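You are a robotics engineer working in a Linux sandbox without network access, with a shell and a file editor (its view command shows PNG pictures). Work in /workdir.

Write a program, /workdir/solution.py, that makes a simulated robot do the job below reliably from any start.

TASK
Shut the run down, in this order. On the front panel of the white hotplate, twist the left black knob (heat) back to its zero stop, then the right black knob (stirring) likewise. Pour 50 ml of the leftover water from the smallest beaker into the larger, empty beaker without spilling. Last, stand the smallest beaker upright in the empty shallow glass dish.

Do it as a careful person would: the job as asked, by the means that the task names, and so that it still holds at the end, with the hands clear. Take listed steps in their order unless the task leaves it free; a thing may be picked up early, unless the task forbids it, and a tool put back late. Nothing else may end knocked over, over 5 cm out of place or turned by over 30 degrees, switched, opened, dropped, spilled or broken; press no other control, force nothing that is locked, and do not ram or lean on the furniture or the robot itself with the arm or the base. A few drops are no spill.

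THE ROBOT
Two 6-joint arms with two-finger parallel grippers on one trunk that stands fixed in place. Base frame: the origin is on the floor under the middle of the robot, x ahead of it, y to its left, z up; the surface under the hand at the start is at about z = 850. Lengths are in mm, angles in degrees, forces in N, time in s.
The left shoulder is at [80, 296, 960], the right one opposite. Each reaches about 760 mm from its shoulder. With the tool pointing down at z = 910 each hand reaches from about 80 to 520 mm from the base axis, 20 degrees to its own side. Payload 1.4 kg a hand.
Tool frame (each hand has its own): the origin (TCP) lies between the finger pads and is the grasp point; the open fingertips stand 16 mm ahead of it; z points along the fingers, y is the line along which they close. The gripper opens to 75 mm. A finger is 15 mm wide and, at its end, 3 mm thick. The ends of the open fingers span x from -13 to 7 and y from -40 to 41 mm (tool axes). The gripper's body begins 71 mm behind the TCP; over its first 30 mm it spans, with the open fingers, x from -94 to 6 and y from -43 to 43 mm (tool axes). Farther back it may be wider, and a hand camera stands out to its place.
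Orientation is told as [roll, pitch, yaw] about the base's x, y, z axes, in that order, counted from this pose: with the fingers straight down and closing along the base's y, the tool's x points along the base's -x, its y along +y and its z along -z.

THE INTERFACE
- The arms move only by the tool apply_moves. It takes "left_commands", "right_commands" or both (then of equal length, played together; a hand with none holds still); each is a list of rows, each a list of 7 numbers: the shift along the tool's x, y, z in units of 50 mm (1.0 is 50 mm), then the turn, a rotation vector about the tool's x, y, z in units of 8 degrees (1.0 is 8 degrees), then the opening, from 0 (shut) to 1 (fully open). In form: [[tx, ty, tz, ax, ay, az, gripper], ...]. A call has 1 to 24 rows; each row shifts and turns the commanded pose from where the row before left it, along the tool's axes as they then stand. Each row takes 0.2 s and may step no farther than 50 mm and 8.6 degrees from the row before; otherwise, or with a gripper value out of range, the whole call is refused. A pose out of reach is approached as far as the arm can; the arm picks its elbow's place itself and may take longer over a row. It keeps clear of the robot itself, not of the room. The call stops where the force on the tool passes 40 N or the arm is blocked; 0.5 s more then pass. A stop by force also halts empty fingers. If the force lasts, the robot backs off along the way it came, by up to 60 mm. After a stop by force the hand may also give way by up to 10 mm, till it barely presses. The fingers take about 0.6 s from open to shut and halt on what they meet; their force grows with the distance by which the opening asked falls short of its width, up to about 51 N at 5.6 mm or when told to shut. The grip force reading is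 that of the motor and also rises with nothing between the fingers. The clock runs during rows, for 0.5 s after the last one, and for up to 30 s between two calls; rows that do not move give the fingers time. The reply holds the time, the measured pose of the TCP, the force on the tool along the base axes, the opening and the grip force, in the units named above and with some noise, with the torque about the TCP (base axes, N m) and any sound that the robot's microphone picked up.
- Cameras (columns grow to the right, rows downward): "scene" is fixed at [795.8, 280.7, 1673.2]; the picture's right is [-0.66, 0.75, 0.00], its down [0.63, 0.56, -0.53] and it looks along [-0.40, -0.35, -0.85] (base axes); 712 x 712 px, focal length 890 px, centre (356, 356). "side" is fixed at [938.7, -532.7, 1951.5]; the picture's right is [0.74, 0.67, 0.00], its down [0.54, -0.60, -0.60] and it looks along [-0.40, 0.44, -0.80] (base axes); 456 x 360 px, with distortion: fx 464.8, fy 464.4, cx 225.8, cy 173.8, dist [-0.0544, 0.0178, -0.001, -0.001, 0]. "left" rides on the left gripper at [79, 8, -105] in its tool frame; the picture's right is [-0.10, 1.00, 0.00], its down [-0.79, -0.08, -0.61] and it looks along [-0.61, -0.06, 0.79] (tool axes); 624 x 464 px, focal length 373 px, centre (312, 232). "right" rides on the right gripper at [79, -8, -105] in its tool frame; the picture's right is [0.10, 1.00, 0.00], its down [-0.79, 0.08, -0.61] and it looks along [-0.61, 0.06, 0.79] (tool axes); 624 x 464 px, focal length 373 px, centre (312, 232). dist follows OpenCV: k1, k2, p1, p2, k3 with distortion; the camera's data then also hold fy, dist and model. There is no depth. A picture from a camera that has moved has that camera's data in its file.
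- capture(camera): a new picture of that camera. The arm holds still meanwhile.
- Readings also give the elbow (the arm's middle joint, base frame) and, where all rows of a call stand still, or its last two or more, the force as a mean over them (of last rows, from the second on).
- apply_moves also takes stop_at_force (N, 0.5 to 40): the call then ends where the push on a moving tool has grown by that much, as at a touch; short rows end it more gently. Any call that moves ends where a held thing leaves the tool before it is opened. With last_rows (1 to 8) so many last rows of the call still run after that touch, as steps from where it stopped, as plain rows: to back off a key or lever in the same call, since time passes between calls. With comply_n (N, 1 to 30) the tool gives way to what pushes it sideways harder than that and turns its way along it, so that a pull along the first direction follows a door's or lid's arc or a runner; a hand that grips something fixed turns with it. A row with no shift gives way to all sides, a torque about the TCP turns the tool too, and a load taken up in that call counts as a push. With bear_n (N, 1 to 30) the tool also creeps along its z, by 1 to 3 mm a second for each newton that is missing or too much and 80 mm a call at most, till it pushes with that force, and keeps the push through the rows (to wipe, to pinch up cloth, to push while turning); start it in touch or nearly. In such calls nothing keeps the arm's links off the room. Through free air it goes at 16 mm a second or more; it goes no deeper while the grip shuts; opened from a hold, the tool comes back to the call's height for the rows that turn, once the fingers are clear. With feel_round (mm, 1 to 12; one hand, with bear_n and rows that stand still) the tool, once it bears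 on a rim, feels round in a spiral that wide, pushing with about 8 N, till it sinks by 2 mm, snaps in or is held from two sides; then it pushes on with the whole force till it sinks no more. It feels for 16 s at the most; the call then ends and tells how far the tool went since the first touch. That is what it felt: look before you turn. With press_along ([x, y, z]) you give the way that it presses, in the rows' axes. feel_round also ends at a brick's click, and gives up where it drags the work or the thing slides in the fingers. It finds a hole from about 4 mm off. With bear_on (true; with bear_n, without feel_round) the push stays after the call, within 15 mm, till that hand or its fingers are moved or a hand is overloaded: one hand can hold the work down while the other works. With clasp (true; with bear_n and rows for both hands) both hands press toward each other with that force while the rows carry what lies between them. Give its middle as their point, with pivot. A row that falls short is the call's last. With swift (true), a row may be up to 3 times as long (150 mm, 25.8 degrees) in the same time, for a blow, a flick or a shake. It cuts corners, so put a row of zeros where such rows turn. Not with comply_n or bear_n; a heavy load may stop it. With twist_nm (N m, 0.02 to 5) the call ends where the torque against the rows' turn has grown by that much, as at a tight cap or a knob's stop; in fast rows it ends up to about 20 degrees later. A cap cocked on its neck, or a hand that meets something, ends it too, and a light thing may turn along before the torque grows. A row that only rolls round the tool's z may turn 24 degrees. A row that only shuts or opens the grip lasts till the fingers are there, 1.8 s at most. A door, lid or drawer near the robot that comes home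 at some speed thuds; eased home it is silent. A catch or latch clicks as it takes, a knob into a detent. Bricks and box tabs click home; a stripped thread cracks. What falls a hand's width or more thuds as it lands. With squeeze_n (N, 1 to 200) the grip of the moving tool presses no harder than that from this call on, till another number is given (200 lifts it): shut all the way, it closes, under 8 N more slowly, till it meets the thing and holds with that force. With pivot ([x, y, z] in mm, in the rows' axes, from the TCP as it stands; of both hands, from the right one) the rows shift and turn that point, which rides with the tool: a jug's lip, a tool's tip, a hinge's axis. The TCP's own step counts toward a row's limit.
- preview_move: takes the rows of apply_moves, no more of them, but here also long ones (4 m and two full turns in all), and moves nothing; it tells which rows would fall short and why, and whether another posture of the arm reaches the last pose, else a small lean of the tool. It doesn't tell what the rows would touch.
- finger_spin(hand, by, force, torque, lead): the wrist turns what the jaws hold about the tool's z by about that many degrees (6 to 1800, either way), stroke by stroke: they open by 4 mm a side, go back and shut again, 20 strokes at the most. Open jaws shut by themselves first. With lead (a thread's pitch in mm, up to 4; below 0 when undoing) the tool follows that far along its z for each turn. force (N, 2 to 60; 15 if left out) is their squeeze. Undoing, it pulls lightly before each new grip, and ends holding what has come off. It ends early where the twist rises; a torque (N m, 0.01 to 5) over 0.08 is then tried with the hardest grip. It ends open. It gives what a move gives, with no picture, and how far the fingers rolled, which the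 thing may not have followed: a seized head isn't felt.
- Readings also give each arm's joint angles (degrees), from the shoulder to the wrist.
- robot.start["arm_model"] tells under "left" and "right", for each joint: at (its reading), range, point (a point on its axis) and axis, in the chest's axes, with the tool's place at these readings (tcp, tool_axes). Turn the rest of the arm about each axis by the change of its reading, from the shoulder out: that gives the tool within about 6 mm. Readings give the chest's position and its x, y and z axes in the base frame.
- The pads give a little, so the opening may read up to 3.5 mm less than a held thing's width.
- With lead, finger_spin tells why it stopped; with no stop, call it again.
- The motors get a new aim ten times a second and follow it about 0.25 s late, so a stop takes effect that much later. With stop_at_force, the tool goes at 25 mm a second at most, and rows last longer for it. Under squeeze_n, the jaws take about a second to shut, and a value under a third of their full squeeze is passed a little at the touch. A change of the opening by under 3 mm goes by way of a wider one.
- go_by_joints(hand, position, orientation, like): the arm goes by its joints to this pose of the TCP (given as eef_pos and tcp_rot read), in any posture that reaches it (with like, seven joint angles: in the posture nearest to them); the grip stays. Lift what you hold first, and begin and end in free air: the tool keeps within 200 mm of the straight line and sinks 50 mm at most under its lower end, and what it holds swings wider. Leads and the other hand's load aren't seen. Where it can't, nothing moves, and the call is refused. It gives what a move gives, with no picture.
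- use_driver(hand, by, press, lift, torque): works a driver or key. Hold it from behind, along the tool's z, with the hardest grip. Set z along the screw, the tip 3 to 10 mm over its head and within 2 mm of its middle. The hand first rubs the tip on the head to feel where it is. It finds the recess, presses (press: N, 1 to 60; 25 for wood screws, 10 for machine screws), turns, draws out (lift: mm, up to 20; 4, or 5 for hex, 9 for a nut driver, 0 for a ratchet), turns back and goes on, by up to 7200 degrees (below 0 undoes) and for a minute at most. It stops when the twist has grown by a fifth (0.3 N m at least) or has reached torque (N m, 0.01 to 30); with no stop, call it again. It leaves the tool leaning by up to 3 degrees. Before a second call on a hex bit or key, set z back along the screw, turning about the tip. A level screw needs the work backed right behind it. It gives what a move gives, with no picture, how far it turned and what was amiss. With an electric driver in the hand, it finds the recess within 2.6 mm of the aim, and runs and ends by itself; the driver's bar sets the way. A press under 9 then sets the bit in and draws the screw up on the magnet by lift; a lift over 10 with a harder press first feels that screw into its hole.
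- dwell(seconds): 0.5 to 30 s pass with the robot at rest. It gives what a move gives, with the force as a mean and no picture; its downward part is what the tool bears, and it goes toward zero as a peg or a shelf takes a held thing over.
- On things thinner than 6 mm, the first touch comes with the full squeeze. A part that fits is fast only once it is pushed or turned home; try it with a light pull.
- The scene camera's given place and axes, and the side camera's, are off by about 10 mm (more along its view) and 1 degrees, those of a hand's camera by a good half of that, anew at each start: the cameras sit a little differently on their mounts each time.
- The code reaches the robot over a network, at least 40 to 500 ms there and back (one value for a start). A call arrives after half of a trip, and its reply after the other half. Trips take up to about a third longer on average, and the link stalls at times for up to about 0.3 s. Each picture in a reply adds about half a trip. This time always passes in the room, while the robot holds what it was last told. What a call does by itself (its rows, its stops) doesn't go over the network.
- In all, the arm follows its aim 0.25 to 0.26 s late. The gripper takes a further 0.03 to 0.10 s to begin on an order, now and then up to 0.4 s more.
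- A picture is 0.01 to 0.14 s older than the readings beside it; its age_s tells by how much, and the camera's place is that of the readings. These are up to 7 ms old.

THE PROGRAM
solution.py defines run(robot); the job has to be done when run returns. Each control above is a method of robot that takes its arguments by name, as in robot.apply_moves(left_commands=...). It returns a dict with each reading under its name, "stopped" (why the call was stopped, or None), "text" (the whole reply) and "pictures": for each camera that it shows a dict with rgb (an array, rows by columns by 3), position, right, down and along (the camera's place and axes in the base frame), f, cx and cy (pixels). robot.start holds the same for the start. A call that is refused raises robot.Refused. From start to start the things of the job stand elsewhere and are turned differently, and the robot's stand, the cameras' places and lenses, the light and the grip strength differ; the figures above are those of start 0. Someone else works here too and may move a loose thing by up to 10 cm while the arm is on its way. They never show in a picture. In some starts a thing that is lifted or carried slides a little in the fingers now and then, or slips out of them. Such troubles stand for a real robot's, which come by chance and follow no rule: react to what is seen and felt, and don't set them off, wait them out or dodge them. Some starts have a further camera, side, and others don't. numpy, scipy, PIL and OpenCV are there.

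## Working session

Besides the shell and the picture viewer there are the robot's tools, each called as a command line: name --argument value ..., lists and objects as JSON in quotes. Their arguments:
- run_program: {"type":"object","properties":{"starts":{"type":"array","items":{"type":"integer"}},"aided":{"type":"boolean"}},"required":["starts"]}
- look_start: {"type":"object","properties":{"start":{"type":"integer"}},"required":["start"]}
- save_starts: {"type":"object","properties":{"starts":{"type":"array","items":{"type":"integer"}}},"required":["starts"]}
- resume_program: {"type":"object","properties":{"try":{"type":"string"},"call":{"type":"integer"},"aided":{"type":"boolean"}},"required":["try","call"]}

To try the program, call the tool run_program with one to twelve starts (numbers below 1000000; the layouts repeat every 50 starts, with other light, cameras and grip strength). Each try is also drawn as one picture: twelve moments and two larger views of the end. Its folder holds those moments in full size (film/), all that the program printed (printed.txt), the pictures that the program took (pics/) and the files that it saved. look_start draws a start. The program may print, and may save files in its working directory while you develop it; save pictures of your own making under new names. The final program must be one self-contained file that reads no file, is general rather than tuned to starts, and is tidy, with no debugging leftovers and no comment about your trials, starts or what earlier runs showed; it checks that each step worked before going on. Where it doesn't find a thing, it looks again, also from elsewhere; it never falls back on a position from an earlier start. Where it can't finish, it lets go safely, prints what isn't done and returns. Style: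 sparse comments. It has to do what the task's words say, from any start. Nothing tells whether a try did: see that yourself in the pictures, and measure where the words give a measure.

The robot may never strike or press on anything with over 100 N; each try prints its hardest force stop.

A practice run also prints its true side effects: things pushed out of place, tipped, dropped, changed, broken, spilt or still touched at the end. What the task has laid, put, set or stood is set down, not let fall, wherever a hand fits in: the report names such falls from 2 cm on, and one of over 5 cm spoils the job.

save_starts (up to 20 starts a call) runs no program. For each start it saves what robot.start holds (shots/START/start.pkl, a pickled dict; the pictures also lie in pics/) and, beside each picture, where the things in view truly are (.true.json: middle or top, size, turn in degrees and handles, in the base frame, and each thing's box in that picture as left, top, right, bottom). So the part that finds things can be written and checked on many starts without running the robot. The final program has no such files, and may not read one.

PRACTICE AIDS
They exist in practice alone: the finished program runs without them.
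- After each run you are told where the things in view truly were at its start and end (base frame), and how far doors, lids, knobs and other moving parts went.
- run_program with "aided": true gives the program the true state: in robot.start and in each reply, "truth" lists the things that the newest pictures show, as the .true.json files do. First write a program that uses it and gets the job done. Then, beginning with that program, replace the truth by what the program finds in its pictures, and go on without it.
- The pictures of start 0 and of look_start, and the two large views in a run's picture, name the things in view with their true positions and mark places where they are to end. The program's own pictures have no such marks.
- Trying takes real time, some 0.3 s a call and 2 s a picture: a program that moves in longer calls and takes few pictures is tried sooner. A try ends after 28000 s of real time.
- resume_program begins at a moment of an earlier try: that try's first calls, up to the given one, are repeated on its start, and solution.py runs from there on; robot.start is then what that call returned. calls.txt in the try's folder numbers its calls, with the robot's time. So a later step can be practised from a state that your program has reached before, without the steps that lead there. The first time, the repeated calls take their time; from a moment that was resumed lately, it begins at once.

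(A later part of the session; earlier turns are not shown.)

```bash
cd /workdir && ls -la . src dev runs && cat build.sh && cat src/a_base.py src/b_view.py
```

```text
.:
total 84
drwxr-xr-x  9 agent agent  4096 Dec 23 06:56 .
drwxr-xr-x 22 root  root   4096 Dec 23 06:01 ..
drwxr-xr-x  2 agent agent  4096 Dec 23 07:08 __pycache__
-rwxr-xr-x  1 agent agent   201 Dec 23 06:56 build.sh
drwxr-xr-x  2 agent agent  4096 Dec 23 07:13 dev
drwxr-xr-x  2 agent agent  4096 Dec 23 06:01 pics
drwxr-xr-x 12 agent agent  4096 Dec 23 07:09 runs
drwxr-xr-x 42 agent agent  4096 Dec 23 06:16 shots
-rw-r--r--  1 agent agent 43434 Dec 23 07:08 solution.py
drwxr-xr-x  2 agent agent  4096 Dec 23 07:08 src
drwxr-xr-x  3 agent agent  4096 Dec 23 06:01 start0

dev:
total 17404
drwxr-xr-x 2 agent agent    4096 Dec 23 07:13 .
drwxr-xr-x 9 agent agent    4096 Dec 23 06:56 ..
-rw-r--r-- 1 agent agent    2716 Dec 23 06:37 arm0.py
-rw-r--r-- 1 agent agent 2278448 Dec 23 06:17 c.png
-rw-r--r-- 1 agent agent  150224 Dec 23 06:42 cal.pkl
-rw-r--r-- 1 agent agent     794 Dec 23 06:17 crop.py
-rw-r--r-- 1 agent agent    1620 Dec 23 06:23 e2.py
-rw-r--r-- 1 agent agent    1872 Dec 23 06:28 e3.py
-rw-r--r-- 1 agent agent    1703 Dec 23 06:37 e4.py
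-rw-r--r-- 1 agent agent     868 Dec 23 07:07 g1.py
-rw-r--r-- 1 agent agent     996 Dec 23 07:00 g2.py
-rw-r--r-- 1 agent agent    2154 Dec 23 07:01 g3.py
-rw-r--r-- 1 agent agent    3167 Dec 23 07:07 hooks.py
-rw-r--r-- 1 agent agent    3745 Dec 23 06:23 kin.py
-rw-r--r-- 1 agent agent     927 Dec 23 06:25 ml.py
-rw-r--r-- 1 agent agent     505 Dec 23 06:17 mont.py
-rw-r--r-- 1 agent agent 4237195 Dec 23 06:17 mont0.png
-rw-r--r-- 1 agent agent 4206564 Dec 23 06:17 mont12.png
-rw-r--r-- 1 agent agent 3981537 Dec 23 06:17 mont24.png
-rw-r--r-- 1 agent agent 1396889 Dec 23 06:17 mont36.png
-rw-r--r-- 1 agent agent    1618 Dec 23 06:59 off.py
-rw-r--r-- 1 agent agent     929 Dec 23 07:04 p1.py
-rw-r--r-- 1 agent agent    1031 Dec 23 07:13 p2.py
-rw-r--r-- 1 agent agent    1261 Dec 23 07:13 p3.py
-rw-r--r-- 1 agent agent     742 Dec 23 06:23 t1.py
-rw-r--r-- 1 agent agent    1007 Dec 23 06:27 t2.py
-rw-r--r-- 1 agent agent     923 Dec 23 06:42 t3.py
-rw-r--r-- 1 agent agent    2251 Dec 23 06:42 t4.py
-rw-r--r-- 1 agent agent    3360 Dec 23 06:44 t5.py
-rw-r--r-- 1 agent agent    3733 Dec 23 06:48 t5b.py
-rw-r--r-- 1 agent agent    1240 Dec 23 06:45 t6.py
-rw-r--r-- 1 agent agent    1124 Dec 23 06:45 t7.py
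-rw-r--r-- 1 agent agent    1199 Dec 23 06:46 t8.py
-rw-r--r-- 1 agent agent    1167 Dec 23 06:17 tab.py
-rw-r--r-- 1 agent agent 1418447 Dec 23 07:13 v.png
-rw-r--r-- 1 agent agent    5627 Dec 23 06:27 vis0.py
-rw-r--r-- 1 agent agent    1254 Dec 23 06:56 x1.py
-rw-r--r-- 1 agent agent     442 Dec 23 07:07 x2.py
-rw-r--r-- 1 agent agent     833 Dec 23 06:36 z.py

runs:
total 48
drwxr-xr-x 12 agent agent 4096 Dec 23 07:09 .
drwxr-xr-x  9 agent agent 4096 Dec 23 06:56 ..
drwxr-xr-x  4 agent agent 4096 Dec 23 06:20 003_start0
drwxr-xr-x  4 agent agent 4096 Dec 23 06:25 004_start0
drwxr-xr-x  4 agent agent 4096 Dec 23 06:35 005_start0
drwxr-xr-x  4 agent agent 4096 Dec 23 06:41 006_start12
drwxr-xr-x  4 agent agent 4096 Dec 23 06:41 006_start17
drwxr-xr-x  4 agent agent 4096 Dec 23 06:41 006_start33
drwxr-xr-x  4 agent agent 4096 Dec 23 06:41 006_start4
drwxr-xr-x  4 agent agent 4096 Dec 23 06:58 007_start50
drwxr-xr-x  4 agent agent 4096 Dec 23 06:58 007_start58
drwxr-xr-x  4 agent agent 4096 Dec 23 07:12 008_start52

src:
total 60
drwxr-xr-x 2 agent agent 4096 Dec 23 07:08 .
drwxr-xr-x 9 agent agent 4096 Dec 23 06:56 ..
-rw-r--r-- 1 agent agent 5163 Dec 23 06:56 a_base.py
-rw-r--r-- 1 agent agent 6132 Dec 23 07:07 b_view.py
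-rw-r--r-- 1 agent agent 9678 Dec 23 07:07 c_hand.py
-rw-r--r-- 1 agent agent 7195 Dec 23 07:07 d_sight.py
-rw-r--r-- 1 agent agent 4725 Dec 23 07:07 e_room.py
-rw-r--r-- 1 agent agent 6932 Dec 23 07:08 f_job.py
#!/bin/bash
# usage: build.sh [dev files...]   (no args: the clean program)
cd /workdir
cat src/*.py > solution.py
for f in "$@"; do cat dev/$f.py >> solution.py; done
python -m py_compile solution.py
"""Turn both hotplate knobs to zero, pour 50 ml into the larger beaker, stand the small beaker in the dish.

Units are mm and degrees. The joint readings are a few degrees off, so each hand finds its true pose from the
hole lattice of the table top, and everything is planned in the frame of that lattice.
"""
import cv2
import numpy as np
from scipy.optimize import least_squares, minimize
from scipy.sparse import coo_matrix
from scipy.sparse.csgraph import dijkstra
from scipy.spatial.transform import Rotation as Rot

TABLE = 850.
HOLE_PITCH = 25.
X, Y, UP = np.eye(3)
DOWN_POSE = np.diag([-1., 1., -1.])


class Trouble(Exception):
    """A step cannot be done."""


def unit(v):
    v = np.asarray(v, float)
    return v / np.maximum(np.linalg.norm(v, axis=-1, keepdims=True), 1e-9)


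def norm(v):
    return np.linalg.norm(v, axis=-1)


def spin(vector):
    vector = np.asarray(vector, float)
    return Rot.from_rotvec(vector.reshape(-1, 3), degrees=True).as_matrix().reshape(vector.shape + (3,))


def turn(axis, angle):
    return spin(unit(axis) * np.asarray(angle, float)[..., None])


def rotvec(R):
    return Rot.from_matrix(R).as_rotvec(degrees=True)


def aim(heading, dip):
    """Tool axes with the fingers closing level; a dip of 90 is straight down."""
    return turn(UP, heading) @ turn(Y, np.asarray(dip) - 90.) @ DOWN_POSE


def bearing(v):
    return np.degrees(np.arctan2(v[..., 1], v[..., 0]))


def toward(heading):
    return turn(UP, heading) @ X


def wrap(angle):
    return (angle + 180) % 360 - 180


def mesh(*axes):
    return np.stack(np.meshgrid(*axes, indexing='ij'), -1).reshape(-1, len(axes)).astype(float)


def span(limit, step):
    return np.arange(-(limit // step), limit // step + 1) * step


def place(p, R, points):
    """Points given in the frames (p, R), as seen from outside."""
    return p[..., None, :] + points @ np.swapaxes(R, -1, -2)


def between(a, b, s):
    """Poses at the shares s of the way from pose a to pose b."""
    s = np.asarray(s, float)[:, None]
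    return a[0] + (b[0] - a[0]) * s, spin(rotvec(b[1] @ a[1].T) * s) @ a[1]


class Kinematics:
    """Closed-form model of a yaw, three-pitch, yaw, roll arm."""

    def __init__(self, model, chest):
        used = [i for i, axis in enumerate(model['axis']) if np.any(axis)]
        self.at = np.array(model['at'])[used]
        self.range = np.array(model['range'])[used]
        self.axis = A = unit(np.array(model['axis'])[used])
        self.point = P = np.array(model['point'])[used] + chest
        self.tcp = np.array(model['tcp']) + chest
        self.R = Rot.from_matrix(np.array(model['tool_axes']).T).as_matrix()
        wrist = P[5] + np.linalg.lstsq(np.c_[A[4], -A[5]], P[5] - P[4], rcond=None)[0][1] * A[5]
        self.wrist = self.R.T @ (wrist - self.tcp)
        self.foot = P[0] * [1, 1, 0]
        chain = np.array([P[1], P[2], P[3], wrist]) - self.foot
        flat = np.c_[chain @ np.cross(A[1], UP), chain[:, 2]]
        self.shoulder = flat[0]
        self.link = norm(np.diff(flat, axis=0))
        self.sign = np.sign([A[0, 2], 1, 1, 1, A[4] @ self.R[:, 0], A[5] @ self.R[:, 2]])
        self.zero = np.zeros(6)
        self.zero = self.at - self.solve(self.tcp, self.R)[0]

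    def forward(self, q):
        """Tool pose, and each joint's axis and a point on it."""
        R, t, axes, points = np.eye(3), np.zeros(3), [], []
        for axis, point, S in zip(self.axis, self.point, turn(self.axis, q - self.at)):
            axes.append(R @ axis)
            points.append(R @ point + t)
            R, t = R @ S, R @ (point - S @ point) + t
        return R @ self.tcp + t, R @ self.R, np.array(axes), np.array(points)

    def solve(self, p, R):
        """Joint angles, the margin to the limits of the reach, and the places of elbow, forearm end and wrist."""
        wrist = p + R @ self.wrist
        out = unit((wrist - self.foot) * [1, 1, 0])
        side = np.cross(UP, out)
        z = R[..., 2]
        lean = np.sum(z * side, -1)
        way = unit(z - lean[..., None] * side)
        knuckle = wrist - self.link[2] * way
        origin = self.foot + out * self.shoulder[0] + UP * self.shoulder[1]
        r, h = np.sum((knuckle - origin) * out, -1), (knuckle - origin)[..., 2]
        a, b = self.link[:2]
        reach = np.hypot(r, h)
        bend = np.arccos(np.clip((reach ** 2 - a * a - b * b) / (2 * a * b), -1, 1))
        upper = np.arctan2(r, h) - np.arctan2(b * np.sin(bend), a + b * np.cos(bend))
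        hand = np.arctan2(np.sum(way * out, -1), way[..., 2]) % (2 * np.pi)
        x0 = np.cross(side, way)
        roll = np.arctan2(np.sum(np.cross(x0, R[..., 0]) * z, -1), np.sum(x0 * R[..., 0], -1))
        angles = [np.arctan2(out[..., 1], out[..., 0]), upper, bend, hand - upper - bend,
                  -np.arcsin(np.clip(lean, -1, 1)), roll]
        q = np.degrees(np.stack(angles, -1)) * self.sign + self.zero
        margin = np.minimum(np.minimum(q - self.range[:, 0], self.range[:, 1] - q).min(-1), (a + b - reach) / 2)
        elbow = origin + a * (np.sin(upper)[..., None] * out + np.cos(upper)[..., None] * UP)
        return q, margin, np.stack([elbow, knuckle, wrist], -2)


def sample(image, uv):
    flat = np.clip(uv, -1e4, 1e4).astype(np.float32).reshape(-1, 2)
    padded = np.zeros(((len(flat) // 4096 + 1) * 4096, 2), np.float32)
    padded[:len(flat)] = flat
    out = cv2.remap(image, padded.reshape(-1, 4096, 2), None, cv2.INTER_LINEAR)
    return out.reshape((-1,) + image.shape[2:])[:len(flat)].reshape(uv.shape[:-1] + image.shape[2:])


def blur(image, sigma):
    return cv2.GaussianBlur(image, (0, 0), sigma)


class View:
    """A hand camera's picture; C is the camera's place and M holds its axes as columns."""

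    def __init__(self, picture):
        self.rgb = picture['rgb']
        self.gray = cv2.cvtColor(self.rgb, cv2.COLOR_RGB2GRAY).astype(np.float32)
        self.log = np.log(self.gray + 10)
        self.C = np.array(picture['position'], float)
        self.M = Rot.from_matrix(np.array([picture[k] for k in ('right', 'down', 'along')], float).T).as_matrix()
        self.f = picture['f']
        self.centre = np.array([picture['cx'], picture['cy']]) - 0.5
        self.free = np.ones_like(self.gray)
        self.fields = {}

    def project(self, points, camera=None):
        C, M = camera or (self.C, self.M)
        local = (points - C) @ M
        return local[..., :2] / np.maximum(local[..., 2:], 1e-3) * self.f + self.centre

    def rays(self, uv):
        return np.c_[(uv - self.centre) / self.f, np.ones(len(uv))]

    def hide(self, points):
        hull = cv2.convexHull(np.clip(self.project(points), -5e3, 5e3).astype(np.int32))
        cv2.fillConvexPoly(self.free, hull, 0.)
        cv2.polylines(self.free, [hull], True, 0., 7)

    def find_holes(self, reach=420):
        """Pixels of the dark round holes in the table top."""
        xs, ys = (self.C[i] + span(reach, 1.) for i in (0, 1))
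        uv = self.project(np.stack(np.broadcast_arrays(xs[:, None], ys, TABLE), -1))
        seen = cv2.erode(sample(self.free, uv), np.ones((9, 9)), borderValue=0) > 0.99
        top = sample(self.log, uv)
        smooth = blur(top, 1.3)
        closed = cv2.morphologyEx(smooth, cv2.MORPH_CLOSE, cv2.getStructuringElement(cv2.MORPH_ELLIPSE, (13, 13)))
        spot = blur(top, 4.5) - blur(top, 1.8)
        i, j = np.nonzero(seen & (spot == cv2.dilate(spot, np.ones((15, 15)))) & (closed - smooth > 0.1) & (spot > 0.03))
        x = xs[i] + peak_shift(spot[i - 1, j], spot[i, j], spot[i + 1, j])
        y = ys[j] + peak_shift(spot[i, j - 1], spot[i, j], spot[i, j + 1])
        return self.project(np.c_[x, y, np.full(len(x), TABLE)])

    def fit_lattice(self):
        """Camera pose and covariance that put the holes on a lattice through the origin, or None."""
        rays = self.rays(self.find_holes())
        if len(rays) < 10:
            return None

        def to_table(x):
            C, M = self.C + x[3:], spin(np.degrees(x[:3])) @ self.M
            way = rays @ M.T
            return C, M, way * ((TABLE - C[2]) / np.minimum(way[:, 2:], -0.02))

        first = (self.C + to_table(np.zeros(6))[2])[:, :2]
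        gaps = norm(first[:, None] - first) / HOLE_PITCH
        regular = (abs(gaps - 1) < 0.2).sum(1) - 2 * ((gaps < 0.7).sum(1) - 1)
        prior = np.diag(np.r_[np.radians([4, 4, 4]), 100, 100, 12] ** -2.)
        best_score, best = 9, None
        for seed in np.argsort(norm(first - self.C[:2]) / 150 - np.minimum(regular, 4))[:6]:
            start = np.r_[0, 0, 0, off_lattice(first[seed]), 0]
            x, used = start.copy(), np.arange(len(rays)) == seed
            for step in range(14):
                C, M, way = to_table(x)
                miss = off_lattice(C[:2] + way[:, :2])
                slide = np.concatenate([np.tile(np.eye(2), (len(way), 1, 1)), (-way[:, :2] / way[:, 2:])[..., None]], 2)
                J = np.concatenate([slide @ np.cross(way[:, None], np.eye(3)), slide], 2)
                along = way[:, :2] / way[:, 2:]
                size = 0.3 ** 2 + (0.8 * norm(way) / self.f) ** 2
                noise = size[:, None, None] * (np.eye(2) + along[:, :, None] * along[:, None])
                JW = J[used].transpose(0, 2, 1) @ np.linalg.inv(noise[used])
                cov = np.linalg.inv(prior + (JW @ J[used]).sum(0))
                change = cov @ (np.einsum('nij,nj->i', JW, miss[used]) - prior @ (x - start))
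                x += change
                miss -= J @ change
                S = J @ cov @ J.transpose(0, 2, 1) + noise
                chi = np.einsum('ni,nij,nj->n', miss, np.linalg.inv(S), miss)
                spread = np.sqrt(S[:, 0, 0] + S[:, 1, 1])
                used = (chi < 7) & (spread < max(4.5, np.sort(spread)[4] * (step < 2)))
            score = np.sum(used * (1 - chi / 7))
            if score > best_score:
                best_score, best = score, to_table(x)[:2] + (cov,)
        self.lattice_score = best_score
        return best


def off_lattice(xy):
    return np.round(xy / HOLE_PITCH) * HOLE_PITCH - xy


def peak_shift(before, top, after):
    return 0.5 * (before - after) / np.minimum(before - 2 * top + after, -1e-9)


def fit_outline(views, outline, x, spread):
    """Least-squares x for outline(view, x), which gives pixels on an edge and normals to its brighter side.

    Also returns the share of the points that lie on an edge in the end.
    """
    for reach in (6, 3, 2):
        edges, steps, count = [], span(reach, 0.25)[:, None], 0
        for view in views:
            uv, normal = outline(view, x)
            smooth = blur(view.gray, 0.8)
            rise = np.subtract(*(sample(smooth, uv[:, None] + normal[:, None] * (steps + d)) for d in (0.5, -0.5)))
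            top = rise.argmax(1)
            good = (rise.max(1) > 5) & (top > 0) & (top < len(steps) - 1) & (sample(view.free, uv) > 0.99)
            edges.append((view, good, uv + normal * steps[top], normal))
            count += len(uv)

        def misfit(x):
            misses = [np.sum((outline(view, x)[0] - uv) * normal, 1)[good] / 0.4 for view, good, uv, normal in edges]
            return np.concatenate(misses + [x / spread])

        fit = least_squares(misfit, x, loss='cauchy')
        x = fit.x
    return x, np.sum(abs(fit.fun[:-len(x)]) < 2) / count
```

```bash
cd /workdir && cat src/c_hand.py src/d_sight.py
```

```text
OPEN = 75.
# Slices of a finger: tool z, least tool x, thickness. The greatest x is 6 throughout.
FINGER = np.array([[16.4, -3, 2.7], [8, -11, 4], [0.4, -18, 5.2], [-13, -30, 7.5], [-27, -42, 13], [-42, -55, 20],
                   [-57, -69, 26], [-71, -81, 27]])
FINGER_OUTER_EDGE = np.array([[5.8, 2.7, 14.3], [5.9, 7.5, -13.2], [6.3, 25.7, -57.2]])
FINGER_INNER_EDGE = np.array([[-2.7, 0.1, 16.4], [-17.6, 0.1, 0.4], [-41.7, 1.7, -26.8]])
PALM = mesh(np.linspace(-94, 6, 5), np.linspace(-50, 50, 5), [-71, -101])
JOINT_FRICTION = np.array([0.18, 0.42, 0.38, 0.33, 0.3, 0.25])
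JOINT_SAG = np.array([0, 1.3, 1.0, 5.5, 5.5, 5.5])    # degrees per N m


def finger_slices(width, side):
    return [mesh(np.linspace(x, 6, 2 + int(-x / 16)), side * (width / 2 + np.array([0, s])), [z]) for z, x, s in FINGER]


def finger_outline(width):
    """Points on the fingers' edges as the camera sees them, their tangents, and the side on which the air is."""
    s = np.linspace(0.08, 0.92, 12)[:, None]
    parts = [((a + (b - a) * s + Y * width / 2) * [1, side, 1], unit(b - a) * [1, side, 1] + 0 * s, side * out + 0 * s)
             for side in (1, -1) for edge, out in ((FINGER_OUTER_EDGE, 1), (FINGER_INNER_EDGE, -1))
             for a, b in zip(edge, edge[1:])]
    return [np.concatenate(column) for column in zip(*parts)]


class Hand:
    """One arm: its true pose from readings and pictures, and moves that make up for its soft joints."""

    def __init__(self, robot, name, lattice):
        start = robot.start
        self.robot, self.name, self.lattice = robot, name, lattice
        self.kin = Kinematics(start['arm_model'][name], np.array(start['chest position']))
        self.side = np.sign(self.kin.foot[1])
        self.error = np.zeros(9)    # six joint offsets and a shift of the base
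        self.cov = np.diag(np.array([0.6, 0.6, 0.7, 2.5, 2.2, 2.5, 5, 5, 5]) ** 2)
        self.bias, self.way = np.zeros(6), np.zeros(6)
        self.grip, self.weight, self.held = 1., 0., None
        self.read(start)
        self.sent, self.goal = self.reading, self.q
        view, (p, R) = View(start['pictures'][name]), self.reading
        self.mount = self.given_mount = R.T @ (view.C - p), R.T @ view.M

    def read(self, reply):
        R = Rot.from_euler('xyz', reply[self.name + '_tcp_rot'], degrees=True).as_matrix() @ DOWN_POSE
        self.reading = np.array(reply[self.name + '_eef_pos'], float), R
        self.q = self.kin.solve(*self.reading)[0]
        self.width = reply[self.name + '_width']
        self.force = np.array(reply[self.name + '_force'])

    @property
    def pose(self):
        p, R = self.kin.forward(self.q + self.error[:6])[:2]
        return p + self.error[6:], R

    @property
    def camera(self):
        p, R = self.pose
        return p + R @ self.mount[0], R @ self.mount[1]

    def solve(self, p, R):
        """Readings that give these true poses, their margin to the limits, and the places of the joints."""
        q, margin, joints = self.kin.solve(p - self.error[6:], R)
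        q = q - self.error[:6]
        spare = np.minimum(q - self.kin.range[:, 0], self.kin.range[:, 1] - q).min(-1)
        return q, np.minimum(margin, spare), joints + self.error[6:]

    def sag(self, q):
        p, _, axes, points = self.kin.forward(q)
        return JOINT_SAG * np.sum(axes * np.cross(p - points, UP), -1) * self.weight / 1000

    def send(self, poses, **options):
        """Play commanded poses as rows. False if the arm was stopped or fell short."""
        for first in range(0, len(poses), 24):
            rows = []
            for p, R in poses[first:first + 24]:
                p0, R0 = self.sent
                rows.append(np.r_[R0.T @ (p - p0) / 50, rotvec(R0.T @ R) / 8, self.grip].tolist())
                self.sent = p, R
            reply = self.robot.apply_moves(**{self.name + '_commands': rows}, **options)
            self.read(reply)
            if reply['stopped'] or 'out of reach' in reply['text']:
                self.sent, self.goal = self.reading, self.q
                return False
        return True

    def follow(self, P, R, learn=0.4, **options):
        """Go through true poses, one a row, leading each joint by its friction and sag."""
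        poses, last, anchor = [], self.sent, self.q
        for q in self.solve(P, R)[0]:
            moving = abs(q - anchor) > 0.08
            self.way = np.where(moving, np.sign(q - anchor), self.way)
            anchor = np.where(moving, q, anchor)
            command = q + self.bias + self.sag(q) + JOINT_FRICTION * self.way
            pose = self.kin.forward(np.clip(command, self.kin.range[:, 0] + 0.7, self.kin.range[:, 1] - 0.7))[:2]
            parts = 1 + int(max(norm(pose[0] - last[0]) / 45, norm(rotvec(last[1].T @ pose[1])) / 8))
            poses += zip(*between(last, pose, np.arange(1, parts + 1) / parts))
            last, self.goal = pose, q
        arrived = self.send(poses, **options)
        if arrived:
            self.bias = np.clip(self.bias + learn * (self.goal - self.q), -2.5, 2.5)
        return arrived

    def glide(self, P, R, speed=150., rate=30., **options):
        """Go along a path of true poses with a soft start and end."""
        p0, R0 = self.pose
        P, R = np.r_[[p0], P], np.r_[[R0], R]
        turns = rotvec(R[1:] @ R[:-1].transpose(0, 2, 1))
        swing = abs(np.diff(self.solve(P, R)[0], axis=0)).max(1)
        cost = np.max([norm(np.diff(P, axis=0)) / speed, norm(turns) / rate, swing / (1.5 * rate)], 0) + 1e-6
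        clock = np.r_[0, np.cumsum(cost)]
        pace = np.ones(int(clock[-1] / 0.2) + 3)
        pace = np.minimum(pace, np.minimum(np.cumsum(pace), np.cumsum(pace)[::-1]) / 3)
        at = np.interp(np.cumsum(pace) / pace.sum() * clock[-1], clock, np.arange(len(P)))
        i = np.minimum(at.astype(int), len(turns) - 1)
        s = (at - i)[:, None]
        return self.follow(P[i] + (P[i + 1] - P[i]) * s, spin(turns[i] * s) @ R[i], **options)

    def line(self, p, R, **options):
        return self.glide(*between(self.pose, (p, R), np.linspace(0, 1, 9)[1:]), **options)

    def settle(self, p, R, within=1.2, tries=4):
        for _ in range(tries):
            now = self.pose
            if norm(now[0] - p) < within and norm(rotvec(now[1].T @ R)) < 0.6 * within:
                break
            if not self.follow(np.array([p] * 2), np.array([R] * 2), learn=0.7):
                return False
        return True

    def jaws(self, width, squeeze=200):
        self.grip = width / OPEN
        self.send([self.sent] * (3 if width else 6), squeeze_n=squeeze)

    def capture(self):
        view = View(self.robot.capture(camera=self.name)['pictures'][self.name])
        view.width = self.width
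        return view

    def look(self):
        """Take a picture, and correct the pose by the holes in it."""
        view = self.capture()
        view.C, view.M = self.camera
        view.hide(place(*self.pose, PALM))
        for side in (1, -1):
            slices = finger_slices(self.width, side)
            for a, b in zip(slices, slices[1:]):
                view.hide(place(*self.pose, np.r_[a, b]))
        self.loosen(1)
        fit = view.fit_lattice()
        view.sure = fit is not None and self.correct(*fit)
        (view.C, view.M), view.tool = self.camera, self.pose
        return view

    def loosen(self, amount):
        self.cov += np.diag((amount * np.array([0.1, 0.12, 0.12, 0.2, 0.2, 0.2, 0.4, 0.4, 0.4])) ** 2)

    def correct(self, C, M, cov):
        """Kalman step. Tilt and height go first, as they tell which lattice cell the camera is over."""
        _, _, axes, points = self.kin.forward(self.q + self.error[:6])
        C0, M0 = self.camera
        H = np.zeros((6, 9))
        H[:3, :6] = np.radians(axes.T)
        H[3:, :6] = np.radians(np.cross(axes, C0 - self.error[6:] - points).T)
        H[3:, 6:] = np.eye(3)
        S = H @ self.cov @ H.T + cov + np.diag([0.001 ** 2] * 3 + [0.3 ** 2] * 3)
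        miss = np.r_[np.radians(rotvec(M @ M0.T)), C - C0]
        known = [0, 1, 2, 5]
        expected = S[3:5, known] @ np.linalg.solve(S[np.ix_(known, known)], miss[known])
        origin = self.lattice.get('origin', expected - miss[3:5])
        miss[3:5] = expected - off_lattice(miss[3:5] + origin - expected)
        if miss @ np.linalg.solve(S, miss) > 60:
            self.loosen(3)
            return False
        self.lattice['origin'] = origin
        gain = self.cov @ H.T @ np.linalg.inv(S)
        self.error = self.error + gain @ miss
        self.cov = self.cov - gain @ S @ gain.T
        return True

    def find_mount(self, views):
        """Fit the camera's true place on the hand to the outline of the dark fingers in these pictures."""
        def camera(x):
            return self.given_mount[0] + x[:3], spin(x[3:]) @ self.given_mount[1]

        def outline(view, x):
            P, T, out = finger_outline(view.width)
            uv = view.project(P, camera(x))
            normal = unit(view.project(P + T, camera(x)) - uv)[:, ::-1] * [1, -1]
            return uv, normal * np.sign(normal[:, :1]) * out

        shifts = mesh(span(14, 1.), span(14, 1.), span(32, 2.)) @ self.given_mount[1].T
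        score = 0
        for view in views:
            P, _, out = finger_outline(view.width)
            slope = cv2.Sobel(blur(view.log, 2), cv2.CV_32F, 1, 0)
            score += np.clip(sample(slope, view.project(P - shifts[:, None], self.given_mount)), -0.5, 0.5) @ out[:, 0]
        x, share = fit_outline(views, outline, np.r_[shifts[np.argmax(score)], 0, 0, 0], [20, 20, 20, 0.4, 0.4, 0.4])
        self.mount = camera(x)
        self.mount_fit = share
        return share > 0.5


class Glass:
    """A round vessel: the radii of its wall, rim and base as they show in a picture, and its height."""

    def __init__(self, name, wall, rim, base, height):
        self.name, self.wall, self.rim, self.base, self.height = name, wall, rim, base, height

    def outline(self, foot, axes, eye, grown=0.):
        """Points on the rim, the base and the two sides as seen from the eye, and their tangents."""
        angle = np.arange(0, 360, 9.)
        P = [np.broadcast_to(toward(angle) * (r + grown) + UP * z, foot.shape[:-1] + (len(angle), 3))
             for r, z in ((self.rim, self.height + grown / 2), (self.base, 1.5 - grown / 2))]
        T = [toward(angle + 90)] * 2
        local = ((eye - foot)[..., None, :] @ axes) * [1, 1, 0]
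        share = np.minimum(self.wall / norm(local), 0.99)[..., None]
        heights = np.linspace(0.08, 0.88, int(10 * self.height / self.wall))[:, None] * UP * self.height
        for side in (1, -1):
            out = unit(local) * share + side * np.cross(UP, unit(local)) * np.sqrt(1 - share ** 2)
            P.append(out * (self.wall + grown) + heights)
            T.append(UP + 0 * heights)
        return place(foot, axes, np.concatenate(P, -2)), np.concatenate(T) @ np.swapaxes(axes, -1, -2)


SMALL = Glass('small beaker', 25.2, 27.8, 23.5, 70.)
LARGE = Glass('larger beaker', 33.7, 37., 32., 95.)
DISH = Glass('dish', 43.4, 43.4, 43., 13.5)
GLASSES = LARGE, SMALL, DISH


def edge_field(view, sigma):
    """Direction of the edges as a doubled angle, of length near 1 where they stand out of the grain."""
    if sigma not in view.fields:
        smooth = blur(np.sqrt(view.gray + 4), 0.8)
        gx, gy = cv2.Scharr(smooth, -1, 1, 0), cv2.Scharr(smooth, -1, 0, 1)
        xx, xy, yy = (blur(a, sigma) for a in (gx * gx, gx * gy, gy * gy))
        strength = xx + yy + 4 * np.percentile((xx + yy)[view.free > 0], 25)
        view.fields[sigma] = np.dstack([(yy - xx) / strength, -2 * xy / strength])
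    return np.dstack([view.fields[sigma] * view.free[..., None], view.free])


def agreement(view, field, P, T):
    """How well the picture's edges run along the tangents T at the points P, and whether these are in view."""
    uv = view.project(P)
    u, v = np.moveaxis(unit(view.project(P + T) - uv), -1, 0)
    found = sample(field, uv)
    return found[..., 0] * (u * u - v * v) + found[..., 1] * 2 * u * v, found[..., 2]


def glass_score(views, glass, spots, sigma, grown=0.):
    """Mean agreement with the glass standing at each of the spots, and the number of whole views behind it."""
    feet = np.c_[spots, np.full(len(spots), TABLE)]
    total, seen = np.zeros((2, len(feet)))
    for view in views:
        field = edge_field(view, sigma)
        near = np.flatnonzero((abs(view.project(feet + UP * glass.height / 2) - view.centre) < view.centre + 60).all(1))
        for part in np.array_split(near, len(near) // 3000 + 1):
            fit, known = agreement(view, field, *glass.outline(feet[part], np.eye(3), view.C, grown))
            total[part] += fit.mean(1)
            seen[part] += known.mean(1)
    return total / (seen + 0.15), seen


def match_glass(views, glass, spots):
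    """The best place for the glass near these spots, how far it stands out of its surroundings, and how much is seen."""
    spots = spots[np.argsort(-glass_score(views, glass, spots, 1.8)[0])[:600]]
    contrast = glass_score(views, glass, spots, 1.8)[0] - np.maximum(glass_score(views, glass, spots, 1.8, 8.)[0], 0)
    spots = spots[np.argmax(contrast)] + mesh(span(5, 0.5), span(5, 0.5))
    score, seen = glass_score(views, glass, spots, 1.)
    best = np.argmax(score)
    return spots[best], score[best] - max(glass_score(views, glass, spots[best, None], 1., 8.)[0][0], 0), seen[best]


KNOB_HEIGHT = 16.
KNOB_SIDE = {'heat': 23., 'stirring': -23.}
KNOB_ZERO = 140.    # the pointer's angle at the stop, anticlockwise from straight up


class Panel:
    """The hotplate's sloping panel. Its origin lies between the knobs; its axes are up the slope, left and outward."""
    HEIGHT, SLOPE = TABLE + 65, 35.
    BORDER = np.r_[mesh([-18.4, 36.7], span(42, 6.), [0]), mesh(np.arange(-14, 34, 5.), [-46.6, 46.6], [0])]
    OUTWARD = np.r_[np.repeat([-X, X], 15, 0), np.tile([-Y, Y], (10, 1))]
    DISPLAY = mesh([19, 23, 27], span(28, 4.), [0])

    def __init__(self, origin, heading):
        self.origin, self.heading = origin, heading
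        self.axes = turn(UP, heading) @ turn(Y, -self.SLOPE)

    def pixels(self, view, points):
        return view.project(place(self.origin, self.axes, points))

    @classmethod
    def search(cls, views):
        """The dark rectangle on white with red digits, or None."""
        tries = mesh(np.arange(450, 850, 4.), np.arange(-150, 400, 4.), span(24, 12.))
        origins = np.c_[tries[:, :2], np.full(len(tries), cls.HEIGHT)]
        score = np.zeros(len(tries))
        for view in views:
            rgb = blur(view.rgb.astype(np.float32), 1.5)
            red = np.clip((rgb[..., 0] - rgb[..., 1:].max(-1)) / 50, 0, 1) * view.free
            near = np.flatnonzero(sample(red, cls(origins, tries[:, 2]).pixels(view, cls.DISPLAY[::4])).mean(1) > 0.25)
            panels = cls(origins[near], tries[near, 2])
            layers = np.dstack([view.log, view.free, red])
            inner, outer = (sample(layers, panels.pixels(view, cls.BORDER + s * cls.OUTWARD)) for s in (-3, 3))
            step = np.clip((outer[..., 0] - inner[..., 0]) / 0.5, -1, 1) - inner[..., 2] - outer[..., 2]
            score[near] += np.maximum((step * inner[..., 1] * outer[..., 1]).mean(1), 0)
        best = np.argmax(score)
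        cls.last_score = score[best]
        return cls(origins[best], tries[best, 2]).refined(views) if score[best] > 0.4 else None

    def refined(self, views):
        def moved(x):
            return Panel(self.origin * [1, 1, 0] + UP * self.HEIGHT + x[:3], self.heading + x[3])

        def outline(view, x):
            uv = moved(x).pixels(view, self.BORDER)
            along = unit(moved(x).pixels(view, self.BORDER + np.cross(UP, self.OUTWARD)) - uv)
            return uv, along[:, ::-1] * [-1, 1]

        x, share = fit_outline(views, outline, np.zeros(4), [6, 6, 0.7, 1.5])
        Panel.last_share = share
        return moved(x) if share * len(views) > 0.35 else None

    def read_knob(self, view, knob):
        """Degrees by which the knob stands off its zero stop, or None if its pointer does not show."""
        tries = mesh(np.arange(-150, 160, 2.), span(1.5, 0.5))
        along, across = toward(tries[:, :1]), toward(tries[:, :1] + 90)
        line = [0, KNOB_SIDE[knob], KNOB_HEIGHT] + along * np.arange(3, 8.6, 0.5)[:, None] + across * tries[:, 1:, None]
        layers = np.dstack([view.log, view.free])
        middle, left, right = (sample(layers, self.pixels(view, line + across * s)) for s in (0, 1.7, -1.7))
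        ridge = (middle[..., 0] - np.maximum(left[..., 0], right[..., 0])) * middle[..., 1]
        score = (ridge.mean(1) + np.percentile(ridge, 20, axis=1)) / 2 * (1 - 0.05 * tries[:, 1] ** 2)
        Panel.last_ridge = score.max()
        return KNOB_ZERO - tries[np.argmax(score), 0] if score.max() > 0.2 else None
```

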